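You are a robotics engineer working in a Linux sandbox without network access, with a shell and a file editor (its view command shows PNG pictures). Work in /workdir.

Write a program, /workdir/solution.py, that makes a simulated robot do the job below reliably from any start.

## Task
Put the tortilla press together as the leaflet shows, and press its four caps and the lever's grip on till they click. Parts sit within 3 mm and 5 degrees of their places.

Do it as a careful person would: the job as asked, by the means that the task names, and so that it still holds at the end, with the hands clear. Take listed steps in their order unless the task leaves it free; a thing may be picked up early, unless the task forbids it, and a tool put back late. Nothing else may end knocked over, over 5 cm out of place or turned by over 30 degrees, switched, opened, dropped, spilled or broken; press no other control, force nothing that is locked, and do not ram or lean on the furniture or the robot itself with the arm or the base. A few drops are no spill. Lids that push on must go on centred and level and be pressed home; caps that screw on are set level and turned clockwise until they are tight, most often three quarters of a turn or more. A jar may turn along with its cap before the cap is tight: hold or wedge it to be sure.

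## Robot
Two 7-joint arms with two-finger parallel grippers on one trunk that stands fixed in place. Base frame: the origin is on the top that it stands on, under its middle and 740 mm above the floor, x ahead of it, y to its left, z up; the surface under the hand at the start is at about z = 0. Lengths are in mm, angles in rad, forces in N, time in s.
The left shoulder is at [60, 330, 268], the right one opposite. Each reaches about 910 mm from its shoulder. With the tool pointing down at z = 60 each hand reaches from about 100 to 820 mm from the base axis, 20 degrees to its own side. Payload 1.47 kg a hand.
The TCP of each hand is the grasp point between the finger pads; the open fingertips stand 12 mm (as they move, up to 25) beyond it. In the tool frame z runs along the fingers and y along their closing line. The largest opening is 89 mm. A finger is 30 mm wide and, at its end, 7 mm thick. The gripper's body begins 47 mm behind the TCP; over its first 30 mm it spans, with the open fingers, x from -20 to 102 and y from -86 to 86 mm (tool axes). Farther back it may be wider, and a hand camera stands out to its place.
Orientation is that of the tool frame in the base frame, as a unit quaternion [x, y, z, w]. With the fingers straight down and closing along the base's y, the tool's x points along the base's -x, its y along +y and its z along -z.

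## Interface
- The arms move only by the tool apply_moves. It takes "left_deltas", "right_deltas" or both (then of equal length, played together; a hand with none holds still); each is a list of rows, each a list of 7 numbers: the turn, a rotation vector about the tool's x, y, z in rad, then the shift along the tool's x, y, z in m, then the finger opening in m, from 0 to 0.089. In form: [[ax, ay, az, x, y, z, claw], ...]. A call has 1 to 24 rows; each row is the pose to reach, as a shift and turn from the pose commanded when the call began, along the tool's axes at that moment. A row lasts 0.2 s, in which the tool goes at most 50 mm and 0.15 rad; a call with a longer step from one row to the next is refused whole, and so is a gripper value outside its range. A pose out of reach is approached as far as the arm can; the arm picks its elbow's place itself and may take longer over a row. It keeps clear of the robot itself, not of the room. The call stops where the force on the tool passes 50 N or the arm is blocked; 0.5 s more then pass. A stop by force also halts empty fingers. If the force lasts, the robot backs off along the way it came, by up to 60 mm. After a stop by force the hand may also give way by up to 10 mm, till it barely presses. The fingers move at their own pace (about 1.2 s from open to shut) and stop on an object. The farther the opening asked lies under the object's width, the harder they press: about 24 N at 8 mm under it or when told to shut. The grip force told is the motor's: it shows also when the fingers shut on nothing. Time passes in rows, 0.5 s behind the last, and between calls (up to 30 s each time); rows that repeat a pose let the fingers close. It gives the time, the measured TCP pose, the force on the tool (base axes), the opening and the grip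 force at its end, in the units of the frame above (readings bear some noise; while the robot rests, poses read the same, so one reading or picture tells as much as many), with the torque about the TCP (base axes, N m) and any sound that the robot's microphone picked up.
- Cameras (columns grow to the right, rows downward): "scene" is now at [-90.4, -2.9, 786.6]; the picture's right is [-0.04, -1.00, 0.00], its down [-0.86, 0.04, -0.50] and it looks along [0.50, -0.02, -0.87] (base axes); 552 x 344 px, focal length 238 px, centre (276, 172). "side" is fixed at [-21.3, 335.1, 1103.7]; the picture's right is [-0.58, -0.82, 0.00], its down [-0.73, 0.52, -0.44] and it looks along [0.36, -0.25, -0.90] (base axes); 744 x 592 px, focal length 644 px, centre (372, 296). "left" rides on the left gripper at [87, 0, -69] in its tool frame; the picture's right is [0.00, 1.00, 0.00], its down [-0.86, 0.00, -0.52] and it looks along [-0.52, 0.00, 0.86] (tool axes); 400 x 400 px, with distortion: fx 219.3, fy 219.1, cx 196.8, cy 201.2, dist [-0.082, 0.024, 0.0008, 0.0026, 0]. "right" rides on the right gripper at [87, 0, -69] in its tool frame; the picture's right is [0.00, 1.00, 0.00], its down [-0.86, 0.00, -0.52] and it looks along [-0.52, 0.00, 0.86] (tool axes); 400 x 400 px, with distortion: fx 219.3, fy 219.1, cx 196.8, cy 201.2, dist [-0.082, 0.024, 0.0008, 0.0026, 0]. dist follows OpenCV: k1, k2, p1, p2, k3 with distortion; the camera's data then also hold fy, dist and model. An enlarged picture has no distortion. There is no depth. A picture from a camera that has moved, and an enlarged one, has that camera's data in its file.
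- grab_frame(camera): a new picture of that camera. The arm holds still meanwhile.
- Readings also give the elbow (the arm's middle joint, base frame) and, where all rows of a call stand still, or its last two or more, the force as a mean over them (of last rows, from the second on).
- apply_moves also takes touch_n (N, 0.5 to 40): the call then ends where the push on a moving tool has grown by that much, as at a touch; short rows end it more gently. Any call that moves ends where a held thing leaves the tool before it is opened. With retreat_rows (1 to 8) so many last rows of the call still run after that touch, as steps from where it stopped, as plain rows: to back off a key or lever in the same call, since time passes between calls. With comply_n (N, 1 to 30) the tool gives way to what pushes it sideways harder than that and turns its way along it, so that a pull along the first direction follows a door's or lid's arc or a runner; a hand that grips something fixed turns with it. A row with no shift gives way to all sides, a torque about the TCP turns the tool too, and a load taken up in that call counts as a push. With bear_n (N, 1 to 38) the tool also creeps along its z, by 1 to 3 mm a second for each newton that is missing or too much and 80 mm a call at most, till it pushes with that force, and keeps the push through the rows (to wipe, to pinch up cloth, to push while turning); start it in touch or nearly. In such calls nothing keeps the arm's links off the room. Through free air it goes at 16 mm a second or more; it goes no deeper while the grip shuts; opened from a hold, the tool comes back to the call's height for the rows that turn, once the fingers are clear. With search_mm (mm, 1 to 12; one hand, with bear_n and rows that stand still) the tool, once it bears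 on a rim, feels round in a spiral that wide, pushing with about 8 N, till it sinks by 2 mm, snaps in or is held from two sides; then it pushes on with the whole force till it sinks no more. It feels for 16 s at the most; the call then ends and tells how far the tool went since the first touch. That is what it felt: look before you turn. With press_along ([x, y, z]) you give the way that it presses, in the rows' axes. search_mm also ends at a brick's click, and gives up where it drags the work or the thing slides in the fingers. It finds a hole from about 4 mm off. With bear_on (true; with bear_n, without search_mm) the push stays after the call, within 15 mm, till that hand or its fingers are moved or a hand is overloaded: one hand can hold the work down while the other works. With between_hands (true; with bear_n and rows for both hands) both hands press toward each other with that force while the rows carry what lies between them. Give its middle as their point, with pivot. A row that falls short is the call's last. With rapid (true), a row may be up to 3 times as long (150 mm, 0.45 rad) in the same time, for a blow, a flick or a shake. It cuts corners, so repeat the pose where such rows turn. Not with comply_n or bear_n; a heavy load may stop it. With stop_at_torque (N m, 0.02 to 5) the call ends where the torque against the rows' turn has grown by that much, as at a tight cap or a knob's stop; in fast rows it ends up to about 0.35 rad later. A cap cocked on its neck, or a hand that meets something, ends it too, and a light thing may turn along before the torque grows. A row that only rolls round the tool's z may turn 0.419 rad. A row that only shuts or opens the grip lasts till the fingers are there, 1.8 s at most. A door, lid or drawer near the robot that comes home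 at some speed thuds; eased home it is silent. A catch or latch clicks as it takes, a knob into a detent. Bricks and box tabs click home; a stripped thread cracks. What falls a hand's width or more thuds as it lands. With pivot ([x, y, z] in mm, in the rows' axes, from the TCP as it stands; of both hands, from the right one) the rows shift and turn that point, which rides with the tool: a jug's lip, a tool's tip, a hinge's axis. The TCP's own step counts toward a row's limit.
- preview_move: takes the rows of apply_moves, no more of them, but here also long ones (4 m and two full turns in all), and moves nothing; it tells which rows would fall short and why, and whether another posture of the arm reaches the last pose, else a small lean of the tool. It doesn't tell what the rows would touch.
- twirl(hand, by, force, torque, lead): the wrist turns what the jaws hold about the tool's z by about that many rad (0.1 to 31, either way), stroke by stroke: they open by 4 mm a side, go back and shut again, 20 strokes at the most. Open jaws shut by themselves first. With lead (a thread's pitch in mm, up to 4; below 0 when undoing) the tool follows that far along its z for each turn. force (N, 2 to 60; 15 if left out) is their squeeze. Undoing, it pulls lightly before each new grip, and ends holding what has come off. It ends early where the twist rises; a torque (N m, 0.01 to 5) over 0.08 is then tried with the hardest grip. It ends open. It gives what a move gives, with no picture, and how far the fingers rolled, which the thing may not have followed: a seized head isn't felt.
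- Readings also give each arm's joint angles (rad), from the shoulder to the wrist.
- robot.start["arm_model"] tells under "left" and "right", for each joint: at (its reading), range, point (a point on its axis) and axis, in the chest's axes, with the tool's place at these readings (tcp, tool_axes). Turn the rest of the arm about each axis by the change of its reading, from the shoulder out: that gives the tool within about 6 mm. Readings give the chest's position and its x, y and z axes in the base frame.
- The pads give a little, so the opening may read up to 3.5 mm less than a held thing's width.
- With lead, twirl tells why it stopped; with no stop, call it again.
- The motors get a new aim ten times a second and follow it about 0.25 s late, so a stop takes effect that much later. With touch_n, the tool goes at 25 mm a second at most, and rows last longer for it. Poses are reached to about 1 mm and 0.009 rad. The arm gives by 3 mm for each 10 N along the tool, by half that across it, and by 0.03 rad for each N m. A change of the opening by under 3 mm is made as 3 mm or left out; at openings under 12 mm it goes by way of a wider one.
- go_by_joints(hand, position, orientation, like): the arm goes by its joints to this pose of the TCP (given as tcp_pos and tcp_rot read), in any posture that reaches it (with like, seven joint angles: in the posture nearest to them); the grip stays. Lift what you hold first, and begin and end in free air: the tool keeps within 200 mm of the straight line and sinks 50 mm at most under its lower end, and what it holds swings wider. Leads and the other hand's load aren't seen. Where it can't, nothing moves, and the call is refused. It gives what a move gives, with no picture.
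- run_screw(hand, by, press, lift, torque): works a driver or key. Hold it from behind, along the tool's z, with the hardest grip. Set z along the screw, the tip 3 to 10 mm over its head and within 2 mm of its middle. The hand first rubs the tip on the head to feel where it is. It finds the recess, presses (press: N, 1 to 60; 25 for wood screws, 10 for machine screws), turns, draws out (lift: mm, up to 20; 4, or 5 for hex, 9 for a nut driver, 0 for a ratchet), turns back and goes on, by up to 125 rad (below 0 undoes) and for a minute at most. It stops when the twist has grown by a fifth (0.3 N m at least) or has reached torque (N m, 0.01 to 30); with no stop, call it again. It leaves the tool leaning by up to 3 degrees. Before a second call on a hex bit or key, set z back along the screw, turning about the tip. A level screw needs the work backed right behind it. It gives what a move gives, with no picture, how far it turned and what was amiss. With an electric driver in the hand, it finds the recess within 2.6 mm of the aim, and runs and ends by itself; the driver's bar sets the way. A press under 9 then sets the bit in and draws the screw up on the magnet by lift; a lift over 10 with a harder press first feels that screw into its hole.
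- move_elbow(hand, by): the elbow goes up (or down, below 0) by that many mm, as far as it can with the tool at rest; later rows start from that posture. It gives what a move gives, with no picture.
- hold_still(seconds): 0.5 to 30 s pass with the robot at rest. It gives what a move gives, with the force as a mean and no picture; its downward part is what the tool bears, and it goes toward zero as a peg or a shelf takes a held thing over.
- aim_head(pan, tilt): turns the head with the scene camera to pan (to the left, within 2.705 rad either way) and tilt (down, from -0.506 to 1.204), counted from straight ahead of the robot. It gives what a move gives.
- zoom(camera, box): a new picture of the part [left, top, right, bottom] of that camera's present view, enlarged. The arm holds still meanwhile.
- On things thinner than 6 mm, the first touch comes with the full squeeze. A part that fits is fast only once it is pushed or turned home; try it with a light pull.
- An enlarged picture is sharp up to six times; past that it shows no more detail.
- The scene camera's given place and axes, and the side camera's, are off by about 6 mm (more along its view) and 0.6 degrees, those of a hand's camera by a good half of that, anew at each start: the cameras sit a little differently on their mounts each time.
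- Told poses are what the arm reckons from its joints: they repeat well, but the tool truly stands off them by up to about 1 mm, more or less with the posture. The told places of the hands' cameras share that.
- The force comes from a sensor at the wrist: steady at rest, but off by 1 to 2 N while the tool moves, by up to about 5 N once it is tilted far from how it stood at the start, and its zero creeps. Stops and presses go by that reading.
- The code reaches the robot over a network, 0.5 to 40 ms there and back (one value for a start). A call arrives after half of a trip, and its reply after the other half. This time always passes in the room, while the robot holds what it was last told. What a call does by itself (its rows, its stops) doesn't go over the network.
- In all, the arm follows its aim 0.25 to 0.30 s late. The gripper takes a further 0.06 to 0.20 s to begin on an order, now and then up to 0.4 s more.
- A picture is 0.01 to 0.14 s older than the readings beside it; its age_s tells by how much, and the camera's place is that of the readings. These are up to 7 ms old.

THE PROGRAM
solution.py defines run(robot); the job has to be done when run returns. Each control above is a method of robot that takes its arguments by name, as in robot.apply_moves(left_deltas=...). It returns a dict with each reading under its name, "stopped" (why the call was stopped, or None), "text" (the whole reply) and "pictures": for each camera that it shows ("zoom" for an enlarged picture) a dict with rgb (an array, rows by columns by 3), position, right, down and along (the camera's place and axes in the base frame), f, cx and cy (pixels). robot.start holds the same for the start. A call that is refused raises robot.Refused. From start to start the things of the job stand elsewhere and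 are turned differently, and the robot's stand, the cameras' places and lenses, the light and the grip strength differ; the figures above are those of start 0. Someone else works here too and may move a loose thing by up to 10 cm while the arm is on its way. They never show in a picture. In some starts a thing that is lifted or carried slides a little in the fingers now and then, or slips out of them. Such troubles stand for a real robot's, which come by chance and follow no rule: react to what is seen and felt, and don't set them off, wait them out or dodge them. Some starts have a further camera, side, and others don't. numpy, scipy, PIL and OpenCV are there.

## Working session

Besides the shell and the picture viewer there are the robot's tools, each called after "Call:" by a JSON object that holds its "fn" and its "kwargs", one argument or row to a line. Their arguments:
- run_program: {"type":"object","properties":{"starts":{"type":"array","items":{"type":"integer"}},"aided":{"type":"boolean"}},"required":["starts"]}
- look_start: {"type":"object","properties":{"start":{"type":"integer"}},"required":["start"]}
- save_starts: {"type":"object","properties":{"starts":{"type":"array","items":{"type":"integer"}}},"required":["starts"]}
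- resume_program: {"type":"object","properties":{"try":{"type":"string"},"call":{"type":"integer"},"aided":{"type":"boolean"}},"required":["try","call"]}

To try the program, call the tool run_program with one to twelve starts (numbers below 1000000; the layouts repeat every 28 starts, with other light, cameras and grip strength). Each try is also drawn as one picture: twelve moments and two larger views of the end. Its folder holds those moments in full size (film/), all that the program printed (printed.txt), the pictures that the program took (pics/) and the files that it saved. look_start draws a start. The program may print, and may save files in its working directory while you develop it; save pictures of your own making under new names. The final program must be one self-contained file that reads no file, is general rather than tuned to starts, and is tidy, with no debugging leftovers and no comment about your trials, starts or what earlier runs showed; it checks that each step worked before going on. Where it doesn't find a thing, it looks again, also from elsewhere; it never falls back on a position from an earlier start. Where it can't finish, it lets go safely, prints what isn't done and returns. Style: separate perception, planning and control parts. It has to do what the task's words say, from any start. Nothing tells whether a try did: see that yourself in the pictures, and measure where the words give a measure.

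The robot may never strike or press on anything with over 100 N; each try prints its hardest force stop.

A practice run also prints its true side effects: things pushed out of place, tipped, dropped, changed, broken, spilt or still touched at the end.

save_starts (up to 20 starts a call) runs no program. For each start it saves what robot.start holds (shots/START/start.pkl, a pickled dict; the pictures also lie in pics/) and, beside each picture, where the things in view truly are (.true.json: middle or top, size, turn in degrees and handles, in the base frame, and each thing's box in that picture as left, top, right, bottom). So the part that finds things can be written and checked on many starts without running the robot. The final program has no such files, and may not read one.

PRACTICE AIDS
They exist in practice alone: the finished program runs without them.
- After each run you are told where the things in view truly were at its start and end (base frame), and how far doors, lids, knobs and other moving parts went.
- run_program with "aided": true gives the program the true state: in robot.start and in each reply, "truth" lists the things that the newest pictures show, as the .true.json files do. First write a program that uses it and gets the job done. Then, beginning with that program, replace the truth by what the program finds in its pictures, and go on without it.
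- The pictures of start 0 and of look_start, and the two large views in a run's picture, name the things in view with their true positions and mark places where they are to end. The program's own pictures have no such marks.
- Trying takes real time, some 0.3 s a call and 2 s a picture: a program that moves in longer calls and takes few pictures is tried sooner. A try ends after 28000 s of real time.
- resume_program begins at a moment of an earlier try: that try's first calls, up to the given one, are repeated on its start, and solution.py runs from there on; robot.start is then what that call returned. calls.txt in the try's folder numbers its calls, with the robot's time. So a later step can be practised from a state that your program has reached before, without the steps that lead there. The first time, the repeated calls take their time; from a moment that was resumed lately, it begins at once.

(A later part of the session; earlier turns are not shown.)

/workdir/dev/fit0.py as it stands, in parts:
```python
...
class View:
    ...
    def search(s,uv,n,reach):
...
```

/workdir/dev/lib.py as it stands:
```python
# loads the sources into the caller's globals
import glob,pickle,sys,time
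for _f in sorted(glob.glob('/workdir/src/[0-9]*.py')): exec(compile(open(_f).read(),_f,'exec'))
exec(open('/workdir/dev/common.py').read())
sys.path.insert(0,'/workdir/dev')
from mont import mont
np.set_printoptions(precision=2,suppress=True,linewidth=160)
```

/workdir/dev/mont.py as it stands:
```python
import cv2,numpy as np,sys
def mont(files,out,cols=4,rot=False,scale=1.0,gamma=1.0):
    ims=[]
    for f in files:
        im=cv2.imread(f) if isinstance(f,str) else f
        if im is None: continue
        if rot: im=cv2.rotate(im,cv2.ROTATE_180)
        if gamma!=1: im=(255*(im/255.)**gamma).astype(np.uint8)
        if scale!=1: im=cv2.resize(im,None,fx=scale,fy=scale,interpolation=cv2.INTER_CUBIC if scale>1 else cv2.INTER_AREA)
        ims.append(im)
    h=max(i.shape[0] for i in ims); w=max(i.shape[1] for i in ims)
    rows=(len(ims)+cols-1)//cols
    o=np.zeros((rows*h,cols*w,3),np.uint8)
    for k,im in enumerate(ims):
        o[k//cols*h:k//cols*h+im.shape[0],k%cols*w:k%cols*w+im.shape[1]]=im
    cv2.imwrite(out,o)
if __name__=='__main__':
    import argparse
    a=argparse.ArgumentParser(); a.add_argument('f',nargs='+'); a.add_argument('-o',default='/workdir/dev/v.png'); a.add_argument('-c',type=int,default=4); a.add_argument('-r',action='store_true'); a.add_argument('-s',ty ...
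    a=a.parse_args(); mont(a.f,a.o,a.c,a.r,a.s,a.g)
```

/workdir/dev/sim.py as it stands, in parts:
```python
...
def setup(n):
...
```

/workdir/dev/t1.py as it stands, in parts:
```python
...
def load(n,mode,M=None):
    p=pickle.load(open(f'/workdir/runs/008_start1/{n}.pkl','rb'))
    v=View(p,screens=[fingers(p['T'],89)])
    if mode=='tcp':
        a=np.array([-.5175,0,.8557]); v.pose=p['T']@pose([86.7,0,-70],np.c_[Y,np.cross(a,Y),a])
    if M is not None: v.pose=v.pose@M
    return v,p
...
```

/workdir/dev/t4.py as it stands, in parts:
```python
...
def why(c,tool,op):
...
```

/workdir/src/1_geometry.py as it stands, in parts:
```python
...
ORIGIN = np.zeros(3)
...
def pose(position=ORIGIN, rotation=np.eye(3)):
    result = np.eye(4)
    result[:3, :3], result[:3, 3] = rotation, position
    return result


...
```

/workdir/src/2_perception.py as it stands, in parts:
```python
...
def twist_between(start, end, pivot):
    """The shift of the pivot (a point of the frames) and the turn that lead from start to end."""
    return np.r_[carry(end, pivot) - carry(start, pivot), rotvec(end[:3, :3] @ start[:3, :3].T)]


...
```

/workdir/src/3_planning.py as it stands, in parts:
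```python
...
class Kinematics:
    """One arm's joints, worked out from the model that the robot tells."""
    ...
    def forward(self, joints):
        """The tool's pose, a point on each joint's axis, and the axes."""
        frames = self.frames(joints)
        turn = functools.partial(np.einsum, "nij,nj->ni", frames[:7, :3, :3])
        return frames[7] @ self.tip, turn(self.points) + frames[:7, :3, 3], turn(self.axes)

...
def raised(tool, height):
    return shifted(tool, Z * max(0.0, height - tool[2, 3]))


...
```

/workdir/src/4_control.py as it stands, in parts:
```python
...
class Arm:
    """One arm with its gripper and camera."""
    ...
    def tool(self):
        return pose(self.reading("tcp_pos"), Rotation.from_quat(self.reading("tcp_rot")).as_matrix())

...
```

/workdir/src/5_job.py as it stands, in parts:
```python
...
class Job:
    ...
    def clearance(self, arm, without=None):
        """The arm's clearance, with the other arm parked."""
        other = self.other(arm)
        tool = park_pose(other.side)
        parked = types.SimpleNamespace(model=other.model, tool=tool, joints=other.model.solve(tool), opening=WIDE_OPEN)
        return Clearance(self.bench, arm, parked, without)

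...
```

Call:
{"fn": "run_program", "kwargs": {
  "starts": [8]
}}

```text
start 8: the program ran to its end; ended at 48 s after 32 calls; force stops 0; side effects: none; picture: runs/011_start8/film.png
truly, at the start (base frame, mm): press base middle [372.0, 29.0, 61.0], turned -90.0 degrees; thickness pin middle [172.0, -75.0, 14.0], turned -132.0 degrees; press leaf middle [383.0, 268.0, 31.0], turned 0.0 degrees; wear block middle [398.0, -326.0, 11.0], turned 100.0 degrees; press lever middle [369.0, -170.0, 36.0], turned 0.0 degrees; post cap middle [208.0, 203.0, 19.0], turned 135.0 degrees; post cap middle [253.0, 120.0, 19.0], turned 17.0 degrees; post cap middle [182.0, 52.0, 14.0], turned 143.0 degrees; post cap middle [176.0, -199.0, 13.0], turned 150.0 degrees; lever grip middle [510.0, -295.0, 18.0], turned 57.0 degrees; press board middle [352.0, 42.0, 14.0], turned -90.0 degrees; leaflet middle [633.0, 335.0, 133.0], turned -89.0 degrees
truly, at the end (base frame, mm): press base middle [372.0, 29.0, 61.0], turned -90.0 degrees; thickness pin middle [172.0, -75.0, 14.0], turned -132.0 degrees; press leaf middle [383.0, 268.0, 31.0], turned 0.0 degrees; wear block middle [398.0, -326.0, 11.0], turned 100.0 degrees; press lever middle [369.0, -170.0, 36.0], turned 0.0 degrees; post cap middle [208.0, 203.0, 19.0], turned 135.0 degrees; post cap middle [253.0, 120.0, 19.0], turned 17.0 degrees; post cap middle [182.0, 52.0, 14.0], turned 143.0 degrees; post cap middle [176.0, -199.0, 13.0], turned 150.0 degrees; lever grip middle [510.0, -295.0, 18.0], turned 57.0 degrees; press board middle [352.0, 42.0, 14.0], turned -90.0 degrees
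go [ 0.2 -0.3 -0.6] [-1.4  4.3 -3.3]
hold [ 0.1 -0.2 -0.3] [-1.4  4.3 -1. ]
hold [ 0.1 -0.2 -0.3] [-1.4  4.3 -1. ]
zero [ 0.1 -0.2 -0.3] [-1.4  4.3 -1. ]
(0, 0, -10) n1 r0 [ 0.1 -0.2  0.3] [-1.4  4.3 -1. ]
(0, 0, -10) n1 r2 [0.4 0.1 0. ] [-1.4  4.3 -1. ]
(0, 0, -10) n5 r0 [ 0.2  0.1 -0.6] [-1.4  4.3 -1. ]
(0, 0, -10) n5 r2 [0.  0.1 0. ] [-1.4  4.3 -1. ]
(0, 0, -10) n10 r0 [-0.2 -0.1  0.4] [-1.4  4.3 -1. ]
(1, 0, 0) n1 r1 [0.7 0.  0.3] [-1.4  4.3 -1. ]
(1, 0, 0) n1 r1 [ 0.3 -0.1  0.1] [-1.4  4.3 -1. ]
(1, 0, 0) n1 r1 [ 0.1 -0.3 -0.2] [-1.4  4.3 -1. ]
(-1, 0, 0) n1 r1 [ 0.   0.2 -0.1] [-1.4  4.3 -1. ]
(-1, 0, 0) n1 r1 [ 0.1  0.1 -0.3] [-1.4  4.3 -1. ]
(0, 0.5, 0) n1 r1 [ 0.2 -0.4 -0.3] [-1.4  4.3 -1. ]
(0, 0.5, 0) n1 r1 [ 0.3  0.2 -0.1] [-1.4  4.3 -1. ]
(0, -0.5, 0) n1 r1 [0.3 0.7 0. ] [-1.4  4.3 -1. ]
(0, 0, 10) n5 r0 [ 0.  -0.3 -0.4] [-1.4  4.3 -1. ]
(0, 0, 10) n5 r0 [0.4 0.1 0. ] [-1.4  4.3 -1. ]
(0, 0, -5) n5 r0 [0.3 0.1 0.3] [-1.4  4.3 -1. ]
(0, 0, -5) n5 r0 [0.5 0.2 0.4] [-1.4  4.3 -1. ]
hold [0.5 0.2 0.4] [-1.4  4.3 -1. ]
rot(0.004, 0, 0) [0.4 0.1 0.3] [ 1.5 -3.7 -1. ]
rot(0.004, 0, 0) [0.4 0.1 0.4] [-2.3 -2.5 -1.1]
rot(-0.004, 0, 0) [0.3 0.1 0.4] [ 1.5 -3.7 -1. ]
rot(0, 0.004, 0) [0.4 0.1 0.4] [ 2.7  0.2 -1. ]
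rot(0, -0.004, 0) [0.4 0.1 0.4] [ 1.5 -3.7 -1. ]
rot(0, 0, 0.004) [0.4 0.1 0.4] [ 1.5 -3.7  3. ]
touch [0.3 0.1 0. ] [ 1.5 -3.7  3. ]
touch [0.6 0.3 0.1] [ 1.5 -3.7  3. ]
touch [ 0.   0.3 -0.2] [ 1.5 -3.7  3. ]
```

```bash
cd /workdir && cat > dev/t6.py <<'E'
exec(open('/workdir/dev/lib.py').read())
import re
d=pickle.load(open('/workdir/shots/8/start.pkl','rb')); K=Kinematics(d,'right')
def get(l,k): return np.array(eval(re.search(r'right_'+k+r': (\[[^\]]*\])',l).group(1)))
def go(f,sel):
  L=open(f).read().split('\n'); R0=None
  for i in sel:
    l=L[i-1]
    if 'right_tcp_pos' not in l: continue
    T=pose(get(l,'tcp_pos'),Rotation.from_quat(get(l,'tcp_rot')).as_matrix()); F=K.forward(get(l,'joint angles'))[0]
    if R0 is None: R0=T
    print(i,'read',T[:3,3],1000*twist_between(R0,T,ORIGIN)[3:].round(4),'fk',F[:3,3].round(1),1000*twist_between(R0,F,ORIGIN)[3:].round(4))
go('/workdir/runs/011_start8/replies.txt',[2,3,5,7,9,11,12,13,14,23,24,25,26,27,28,29,30])
go('/workdir/runs/010_start8/replies.txt',range(46,56))
E
python3 dev/t6.py
```

```text
2 read [372.2 -50.3 229.4] [0. 0. 0.] fk [372.1 -50.7 229.8] [-1.7  0.4 -0.5]
3 read [372.1 -50.2 229.7] [ 0.  -0.   2.3] fk [372.1 -50.7 229.8] [-1.7  0.4 -0.5]
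5 read [372.1 -50.2 229.7] [ 0.  -0.   2.3] fk [372.1 -50.7 229.8] [-1.7  0.4 -0.5]
7 read [372.4 -49.9 210. ] [ 0.  -0.   2.3] fk [372.4 -50.1 210.1] [-1.4  0.6  0.2]
9 read [372.  -49.9 190. ] [ 0.  -0.   2.3] fk [371.9 -49.6 190.4] [ 0.1 -0.7  1.9]
11 read [373.7 -50.  180.3] [ 0.  -0.   2.3] fk [373.5 -50.9 180.2] [-1.9  0.2 -0.1]
12 read [374.3 -50.1 180.1] [ 0.  -0.   2.3] fk [374.2 -50.2 179.5] [-1.8  0.3  1.9]
13 read [375.1 -50.3 179.8] [ 0.  -0.   2.3] fk [375.8 -49.9 180.7] [ 0.4 -1.8  1.9]
14 read [374.  -49.8 179.9] [ 0.  -0.   2.3] fk [374.2 -50.2 179.5] [-1.8  0.3  1.9]
23 read [373.5 -49.3 190.4] [ 0.  -0.   2.3] fk [373.  -48.6 191. ] [-0.2 -0.9  2.9]
24 read [373.4 -49.4 190.3] [ 6.7 -9.1  2.3] fk [372.7 -49.1 190.4] [ 6.7 -9.5  2.7]
25 read [373.4 -49.4 190.4] [ 6.7 -9.1  2.3] fk [372.7 -49.1 190.4] [ 6.7 -9.5  2.7]
26 read [373.3 -49.4 190.4] [ 6.7 -9.1  2.3] fk [372.7 -49.1 190.4] [ 6.7 -9.5  2.7]
27 read [373.4 -49.4 190.4] [ 6.7 -9.1  2.3] fk [372.7 -49.1 190.4] [ 6.7 -9.5  2.7]
28 read [373.4 -49.4 190.4] [ 6.7 -9.1  2.3] fk [372.7 -49.1 190.4] [ 6.7 -9.5  2.7]
29 read [373.4 -49.4 190.4] [ 6.7 -9.1  2.3] fk [372.7 -49.1 190.4] [ 6.7 -9.5  2.7]
30 read [373.3 -49.4 185. ] [ 6.7 -9.1  2.3] fk [373.8 -49.2 185.8] [  8.2 -10.8  -0.3]
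46 read [373.4 -51.4  97.9] [0. 0. 0.] fk [373.2 -51.8  98. ] [-0.2  0.2 -1.7]
47 read [373.1 -51.6  97.8] [0. 0. 0.] fk [373.5 -52.2  98. ] [-0.3  0.2 -2.7]
50 read [372.3 -51.6  87.7] [0. 0. 0.] fk [373.  -51.9  88.4] [ 0.4 -0.6 -3.1]
51 read [372.3 -51.6  86.8] [ -8.  12. -10.] fk [372.4 -52.4  86.2] [ -9.3  10.8 -10.1]
52 read [373.5 -51.9  87.3] [-0.  0.  4.] fk [373.4 -52.1  87.4] [-0.9  1.   2.9]
53 read [371.8 -51.4  79.9] [-8. 12.  4.] fk [371.4 -52.   79.6] [-9.7 11.8  2.7]
54 read [371.7 -51.5  80.1] [-8. 12.  2.] fk [371.6 -51.9  80.1] [-9.1 11.   2.7]
55 read [372.2 -51.8 120.6] [-6.  8.  2.] fk [372.3 -51.5 120.7] [-6.   7.2  3.1]
```

```bash
cd /workdir
cat > dev/t5.py <<'E'
exec(open('/workdir/dev/t4.py').read().split("if __name__=='__main__':\n  for n,kind")[0])
import re
def get(l,k): return eval(re.search(k+r': (\[[^\]]*\]|[\d.]+)',l).group(1))
job=setup(8); b=job.bench; b.loose=[t for t in b.loose if t.kind=='grip']
l=[l for l in open('/workdir/runs/010_start8/replies.txt') if 'left_tcp_pos' in l][-1]
for k in ('tcp_pos','tcp_rot','joint angles','grip_width'): job.link.readings['left_'+k]=get(l,'left_'+k)
a=job.arms['left']; c=job.clearance(a); print(a.joints,a.tool[:3,3])
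for h in (0,90,120,180,270): print(h,why(c,raised(a.tool,h),31))
E
python3 dev/t5.py; grep -c . runs/010_start8/replies.txt; awk '{print $2}' runs/010_start8/replies.txt | sort | uniq -c; ls -la --time-style=full-iso runs/010_start8/v001.pkl runs/010_start8/v057.pkl | awk '{print $7}'
```

```text
[ 1.34  0.45 -0.01  1.92  0.16  0.81 -1.92] [ 167.1 -197.9   71.3]
0 q[ 1.3  0.4  0.   1.9  0.2  0.8 -1.9] link mast 57 wall 336 apart 38 hand 89 [328.  30.  93.] fing 36 [313.  54. 103.]
90 q[ 1.3  0.4  0.   1.9  0.1  0.9 -1.9] link mast 55 wall 336 apart 43 hand 100 [328.  18.  93.] fing 41 [313.  53. 103.]
120 q[ 1.3  0.4  0.   1.9  0.1  0.9 -1.9] link mast 57 wall 336 apart 47 hand 112 [328.  -1.  93.] fing 67 [313.  54. 103.]
180 q[ 1.3  0.3  0.   1.8  0.1  1.1 -1.9] link mast 55 wall 336 apart 71 hand 151 [328. -16.  93.] fing 127 [313.  52. 103.]
270 q[ 1.3  0.2  0.   1.6  0.1  1.3 -1.8] link mast 50 wall 336 apart 127 hand 227 [328.  22.  93.] fing 187 [313.  45. 103.]
399
    202 apply_moves
     60 go_by_joints
     57 hold_still
     23 preview_move
     57 zoom
17:02:34.403250262
17:11:43.290791236
```

View /workdir/runs/010_start8/film/11_516s.png

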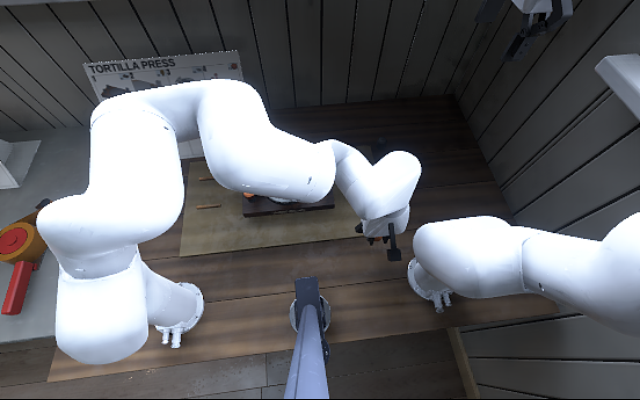

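```bash
cd /workdir; wc -l src/* dev/*.py; cat src/1_geometry.py
```

```text
   321 src/1_geometry.py
   245 src/2_perception.py
   336 src/3_planning.py
   108 src/4_control.py
   284 src/5_job.py
    47 dev/armfit.py
    78 dev/base0.py
    16 dev/build.py
    17 dev/common.py
    17 dev/dry.py
   133 dev/fit0.py
    24 dev/gview.py
    57 dev/hooks.py
    23 dev/kin.py
     7 dev/lib.py
    21 dev/lib0.py
    17 dev/m1.py
    21 dev/m2.py
    12 dev/m3.py
    20 dev/mont.py
    33 dev/sim.py
    23 dev/t1.py
    10 dev/t2.py
    11 dev/t3.py
    19 dev/t4.py
     8 dev/t5.py
    14 dev/t6.py
    11 dev/tab.py
    22 dev/tri.py
    15 dev/walls.py
    16 dev/x1.py
  1986 total
"""Puts the tortilla press together as its leaflet shows.

Sections: geometry, perception, planning, control and the job itself.
Lengths are in mm, angles in rad, forces in N; poses are 4 x 4 matrices in the base frame.
"""
import collections
import copy
import functools
import itertools
import types

import cv2
import numpy as np
from scipy.linalg import block_diag
from scipy.spatial.transform import Rotation

# ======================================================================================
# Geometry: poses, solids and the shapes of the parts
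# ======================================================================================

X, Y, Z = np.eye(3)
ORIGIN = np.zeros(3)
rad = np.radians
norm = np.linalg.norm


def rot(vector):
    return cv2.Rodrigues(np.asarray(vector, float))[0]


def rotvec(matrix):
    return Rotation.from_matrix(matrix).as_rotvec()


def unit(vector):
    return vector / norm(vector, axis=-1, keepdims=True)


def angle(a, b):
    return float(np.arccos(np.clip(unit(a) @ unit(b), -1, 1)))


def heading(yaw):
    return np.array([np.cos(yaw), np.sin(yaw), 0.0])


def circle(count):
    return np.arange(count) * 2 * np.pi / count


def pose(position=ORIGIN, rotation=np.eye(3)):
    result = np.eye(4)
    result[:3, :3], result[:3, 3] = rotation, position
    return result


def level(position, yaw=0.0):
    return pose(position, rot(Z * yaw))


def inverse(frame):
    return pose(-frame[:3, :3].T @ frame[:3, 3], frame[:3, :3].T)


def carry(frame, points):
    """Points given in the frame, told in the frame's parent."""
    return np.asarray(points) @ frame[:3, :3].T + frame[:3, 3]


def shifted(frame, shift):
    return pose(frame[:3, 3] + shift, frame[:3, :3])


def turned(frame, turn, pivot):
    rotation = rot(turn)
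    return pose(pivot + rotation @ (frame[:3, 3] - pivot), rotation @ frame[:3, :3])


def between(start, end, share):
    turn = rotvec(end[:3, :3] @ start[:3, :3].T)
    return pose(start[:3, 3] + share * (end[:3, 3] - start[:3, 3]), rot(share * turn) @ start[:3, :3])


def swing(a, b):
    """The shortest turn that takes direction a to direction b."""
    axis = np.cross(a, b)
    if norm(axis) < 1e-9:
        axis = np.cross(a, X if abs(a[0]) < 0.9 else Y)
    return unit(axis) * angle(a, b)


def pointing_down(yaw=0.0, pitch=0.0):
    """A tool orientation; its camera looks toward yaw, and pitch leans the tool that way."""
    return rot(Z * yaw) @ rot(Y * pitch) @ np.diag([-1.0, 1.0, -1.0])


def spread(low, high, step):
    count = max(1, int(round((high - low) / step)))
    return low + (np.arange(count) + 0.5) * (high - low) / count


def slab_span(low, high, start, rays):
    rays = np.where(np.abs(rays) < 1e-9, 1e-9, rays)
    a, b = (low - start) / rays, (high - start) / rays
    return np.minimum(a, b), np.maximum(a, b)


def signed_distance(excess):
    return norm(np.maximum(excess, 0), axis=1) + np.minimum(excess.max(1), 0)


class Box:
    """A cuboid, given by its ranges along x, y and z."""

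    def __init__(self, *ranges):
        self.low, self.high = np.sort(np.array(ranges, float), axis=1).T

    def distance(self, points):
        return signed_distance(np.maximum(self.low - points, points - self.high))

    def span(self, eye, rays, margin):
        """Where rays from the eye enter and leave the solid, in units of their length."""
        enter, leave = slab_span(self.low - margin, self.high + margin, eye, rays)
        return enter.max(1), leave.min(1)

    def surface(self, step):
        ticks = [np.linspace(a, b, 1 + int(np.ceil((b - a) / step))) for a, b in zip(self.low, self.high)]
        points = np.array(list(itertools.product(*ticks)))
        return points[self.distance(points) > -1e-6]

    def edges(self, eye, step):
        """Points on the edges that face the eye, and the edges' directions there."""
        sides = np.array([self.low, self.high])
        facing = np.array([eye < self.low, eye > self.high])
        for along, a, b in itertools.product(range(3), (0, 1), (0, 1)):
            i, j = (along + 1) % 3, (along + 2) % 3
            if facing[a, i] or facing[b, j]:
                ticks = spread(self.low[along], self.high[along], step)
                points = np.empty((len(ticks), 3))
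                points[:, along], points[:, i], points[:, j] = ticks, sides[a, i], sides[b, j]
                yield points, np.broadcast_to(np.eye(3)[along], points.shape)


class Lathe:
    """A convex body of revolution. Its profile lists (radius, height) from the bottom up;
    the rings named in soft are rounded and show only in outline."""

    def __init__(self, profile, at=ORIGIN, axis=Z, soft=()):
        self.radii, self.heights = np.array(profile, float).T
        self.radius, self.soft = self.radii.max(), soft
        self.frame = pose(at, rot(swing(Z, axis)))
        self.into = inverse(self.frame)
        corners = carry(self.frame, [[-self.radius, -self.radius, self.heights[0]],
                                     [self.radius, self.radius, self.heights[-1]]])
        self.low, self.high = corners.min(0), corners.max(0)

    def distance(self, points):
        x, y, z = carry(self.into, points).T
        along = np.maximum(self.heights[0] - z, z - self.heights[-1])
        return signed_distance(np.c_[np.hypot(x, y) - self.radius, along])

    def span(self, eye, rays, margin):
        eye, rays = carry(self.into, eye), rays @ self.frame[:3, :3]
        if self.heights[-1] - self.heights[0] < 1e-6:
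            return np.ones(len(rays)), np.zeros(len(rays))
        a, b = (rays[:, :2] ** 2).sum(1) + 1e-12, rays[:, :2] @ eye[:2]
        square = b * b - a * (eye[:2] @ eye[:2] - (self.radius + margin) ** 2)
        root = np.sqrt(np.maximum(square, 0))
        enter, leave = slab_span(self.heights[0] - margin, self.heights[-1] + margin, eye[2], rays[:, 2])
        return np.maximum(enter, (-b - root) / a), np.where(square > 0, np.minimum(leave, (root - b) / a), -1)

    def surface(self, step):
        low, high = self.heights[0], self.heights[-1]
        turns = circle(max(12, int(2 * np.pi * self.radius / step)))
        return carry(self.frame, [heading(turn) * self.radius + Z * height for turn in turns
                                  for height in np.linspace(low, high, 1 + int(np.ceil((high - low) / step)))])

    def edges(self, eye, step):
        for points, directions in self.own_edges(carry(self.into, eye), step):
            yield carry(self.frame, points), directions @ self.frame[:3, :3].T

    def own_edges(self, eye, step):
        radii, heights = self.radii, self.heights
        wider, higher = np.diff(radii), np.diff(heights)
        limit = higher * radii[:-1] + wider * (eye[2] - heights[:-1])
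        turns = circle(max(12, int(2 * np.pi * self.radius / step)))
        outward = np.c_[np.cos(turns), np.sin(turns), 0 * turns]
        facing = np.pad(higher[:, None] * (outward @ eye) > limit[:, None], ((1, 1), (0, 0)))
        for ring in np.flatnonzero(radii):
            below, above = facing[ring], facing[ring + 1]
            seen = outward[below != above if ring in self.soft else below | above]
            yield seen * radii[ring] + Z * heights[ring], np.c_[-seen[:, 1], seen[:, 0], seen[:, 2]]
        for band in np.flatnonzero(higher > 2):
            cosine = limit[band] / (higher[band] * np.hypot(*eye[:2]) + 1e-9)
            for side in (-1, 1) if abs(cosine) < 1 else ():
                out = heading(np.arctan2(eye[1], eye[0]) + side * np.arccos(cosine))
                line = out * wider[band] + Z * higher[band]
                points = out * radii[band] + Z * heights[band] + spread(0, 1, step / norm(line))[:, None] * line
                yield points, np.broadcast_to(unit(line), points.shape)


def rod(radius, low, high, chamfer=0.0, **placing):
    top = [(radius, high - chamfer), (radius - chamfer, high)] if chamfer else [(radius, high)]
    return Lathe([(0, low), (radius, low), *top, (0, high)], soft=(2,) if chamfer else (), **placing)


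def bore(radius, at=ORIGIN, axis=Z):
    """The rim of a hole that opens toward axis."""
    return Lathe([(radius, 0), (0, 0)], at, axis)


class Shape:
    """A rigid body made of solids."""

    def __init__(self, *solids):
        self.solids = solids
        self.low = np.min([solid.low for solid in solids], axis=0)
        self.high = np.max([solid.high for solid in solids], axis=0)
        self.bounds = Box(*zip(self.low, self.high))
        self.centre, self.radius = (self.low + self.high) / 2, norm(self.high - self.low) / 2

    def surface(self):
        return np.vstack([solid.surface(max(4.0, self.radius / 12)) for solid in self.solids])


def blocked(solid, eye, points, margin):
    enter, leave = solid.span(eye, points - eye, margin)
    return (enter < leave) & (enter < 1) & (leave > 0)


class Thing:
    """A shape at a pose."""

    def __init__(self, kind, frame, shape=None):
        self.kind, self.pose, self.shape = kind, frame, shape or SHAPES[kind]

    def at(self, frame):
        return Thing(self.kind, frame, self.shape)

    @property
    def centre(self):
        return carry(self.pose, self.shape.centre)

    @property
    def axis(self):
        return self.pose[:3, 2]

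    @property
    def surface(self):
        return carry(self.pose, self.shape.surface)

    def distance(self, points, within=40.0):
        """Signed distances of the points; those over `within` may come out too small."""
        own = carry(inverse(self.pose), points)
        result = self.shape.bounds.distance(own)
        near = result < within
        if near.any():
            result[near] = np.min([solid.distance(own[near]) for solid in self.shape.solids], axis=0)
        return result

    def hides(self, eye, points, margin=-0.2):
        into = inverse(self.pose)
        eye, points = carry(into, eye), carry(into, points)
        if not blocked(self.shape.bounds, eye, points, margin).any():
            return np.zeros(len(points), bool)
        return np.any([blocked(solid, eye, points, margin) for solid in self.shape.solids], axis=0)


# Places on the base, whose origin lies under the middle of its plate, x toward the tall posts.
SHORT_POSTS = [np.array([-103.0, y, 66.0]) for y in (40, -40)]
TALL_POSTS = [np.array([110.0, y, 98.0]) for y in (30, -30)]
PIN_HOLE = np.array([85.0, 0.0, 30.0])
LEVER_PEG = np.array([-230.0, 0.0, 14.0])
BOARD_TOP = 12.0

SHAPES = {
    "base": Shape(Box((-130, 135), (-85, 85), (3, 30)), Lathe([(0, 30), (72, 30), (71.1, 42), (0, 42)]),
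                  bore(4.5, PIN_HOLE),
                  *[rod(12, 30, top[2], 1.4, at=top * [1, 1, 0]) for top in SHORT_POSTS + TALL_POSTS]),
    "leaf": Shape(rod(72, 0, 5.5), Box((-110, -60), (-26, 26), (0, 8)), Box((70, 92), (-9.7, 9.7), (0, 6)),
                  rod(3.5, -50, 50, at=(-103, 0, 4), axis=Y),
                  *[Box((-45, 45), (12.2 * side, 15.8 * side), (6, 18)) for side in (-1, 1)],
                  *[Box((41.2 * side, 45 * side), (-12.2, 12.2), (6, 18)) for side in (-1, 1)]),
    "lever": Shape(Box((-245, 9), (-10.8, 10.8), (0.3, 13.7)), Box((-7, 7), (-16.4, 16.4), (0.3, 13.7)),
                   rod(3.5, -41, 41, at=(0, 0, 7), axis=Y), rod(4, 14, 32, 1, at=LEVER_PEG * [1, 1, 0])),
    "block": Shape(Box((-39.8, 39.8), (-10.8, 10.8), (-10.8, 10.8))),
    "pin": Shape(Lathe([(0, 0), (3, 0), (4, 1.5), (4, 13)]), rod(8, 13, 27, 1)),
    "cap": Shape(Lathe([(0, 0), (15.5, 0), (15.5, 12.4), (13, 14), (0, 14)], soft=(3,)), bore(12.5, axis=-Z)),
    "grip": Shape(Lathe([(0, 0), (13, 0), (16, 3), (16, 32), (12, 36), (0, 36)], soft=(1, 2, 3, 4)),
                  bore(4.5, axis=-Z)),
    "board": Shape(Box((-160, 160), (-300, 300), (0, BOARD_TOP)), Box((-130, -100), (-298, -268), (BOARD_TOP, 28))),
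    "leaflet": Shape(Box((0, 1), (-210, 210), (0, 299))),
    "hand": Shape(Box((-27, 27), (-52, 52), (-90, -49)), Box((-37, 37), (-52, 52), (-150, -90)),
                  Box((78, 112), (-13, 13), (-101, -67)), Box((37, 85), (-6, 6), (-130, -90)),
                  Box((-57, -32), (-15, 15), (-124, -84))),
}
LEAFLET_LEAN = rad(27.5)
ROUND = ("pin", "cap", "grip")


def fingertip(opening):
    """How far the fingertips stand beyond the TCP."""
    return float(np.interp(opening, (0, 20, 40, 60, 89), (25, 25, 23.5, 20.5, 12)))


@functools.lru_cache(maxsize=None)
def finger_shape(opening):
    """The fingers and their links in the tool frame, for a whole number of mm of opening."""
    tip, inner = fingertip(opening), opening / 2
    elbow = np.interp(opening, (0, 20, 40, 60, 89), (52, 62, 71, 78, 87))
    return Shape(*[solid for side in (-1, 1) for solid in (
        Box((-15, 15), side * (inner + np.array([0, 7])), (tip - 40, tip)),
        Box((-8.5, 8.5), side * (inner + np.array([7, 14])), (tip - 45, tip - 9)),
        Box((-14, 14), side * np.array([min(inner, 22) + 4, inner + 18]), (-60, tip - 42)),
        Box((-7, 7), side * np.array([inner + 18, inner + 34]), (-70, tip - 52)),
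        Box((-7, 7), side * np.array([inner + 30, elbow]), (-90, tip - 63)))])


def fingers(tool, opening):
    return Thing("fingers", tool, finger_shape(int(round(opening))))
```

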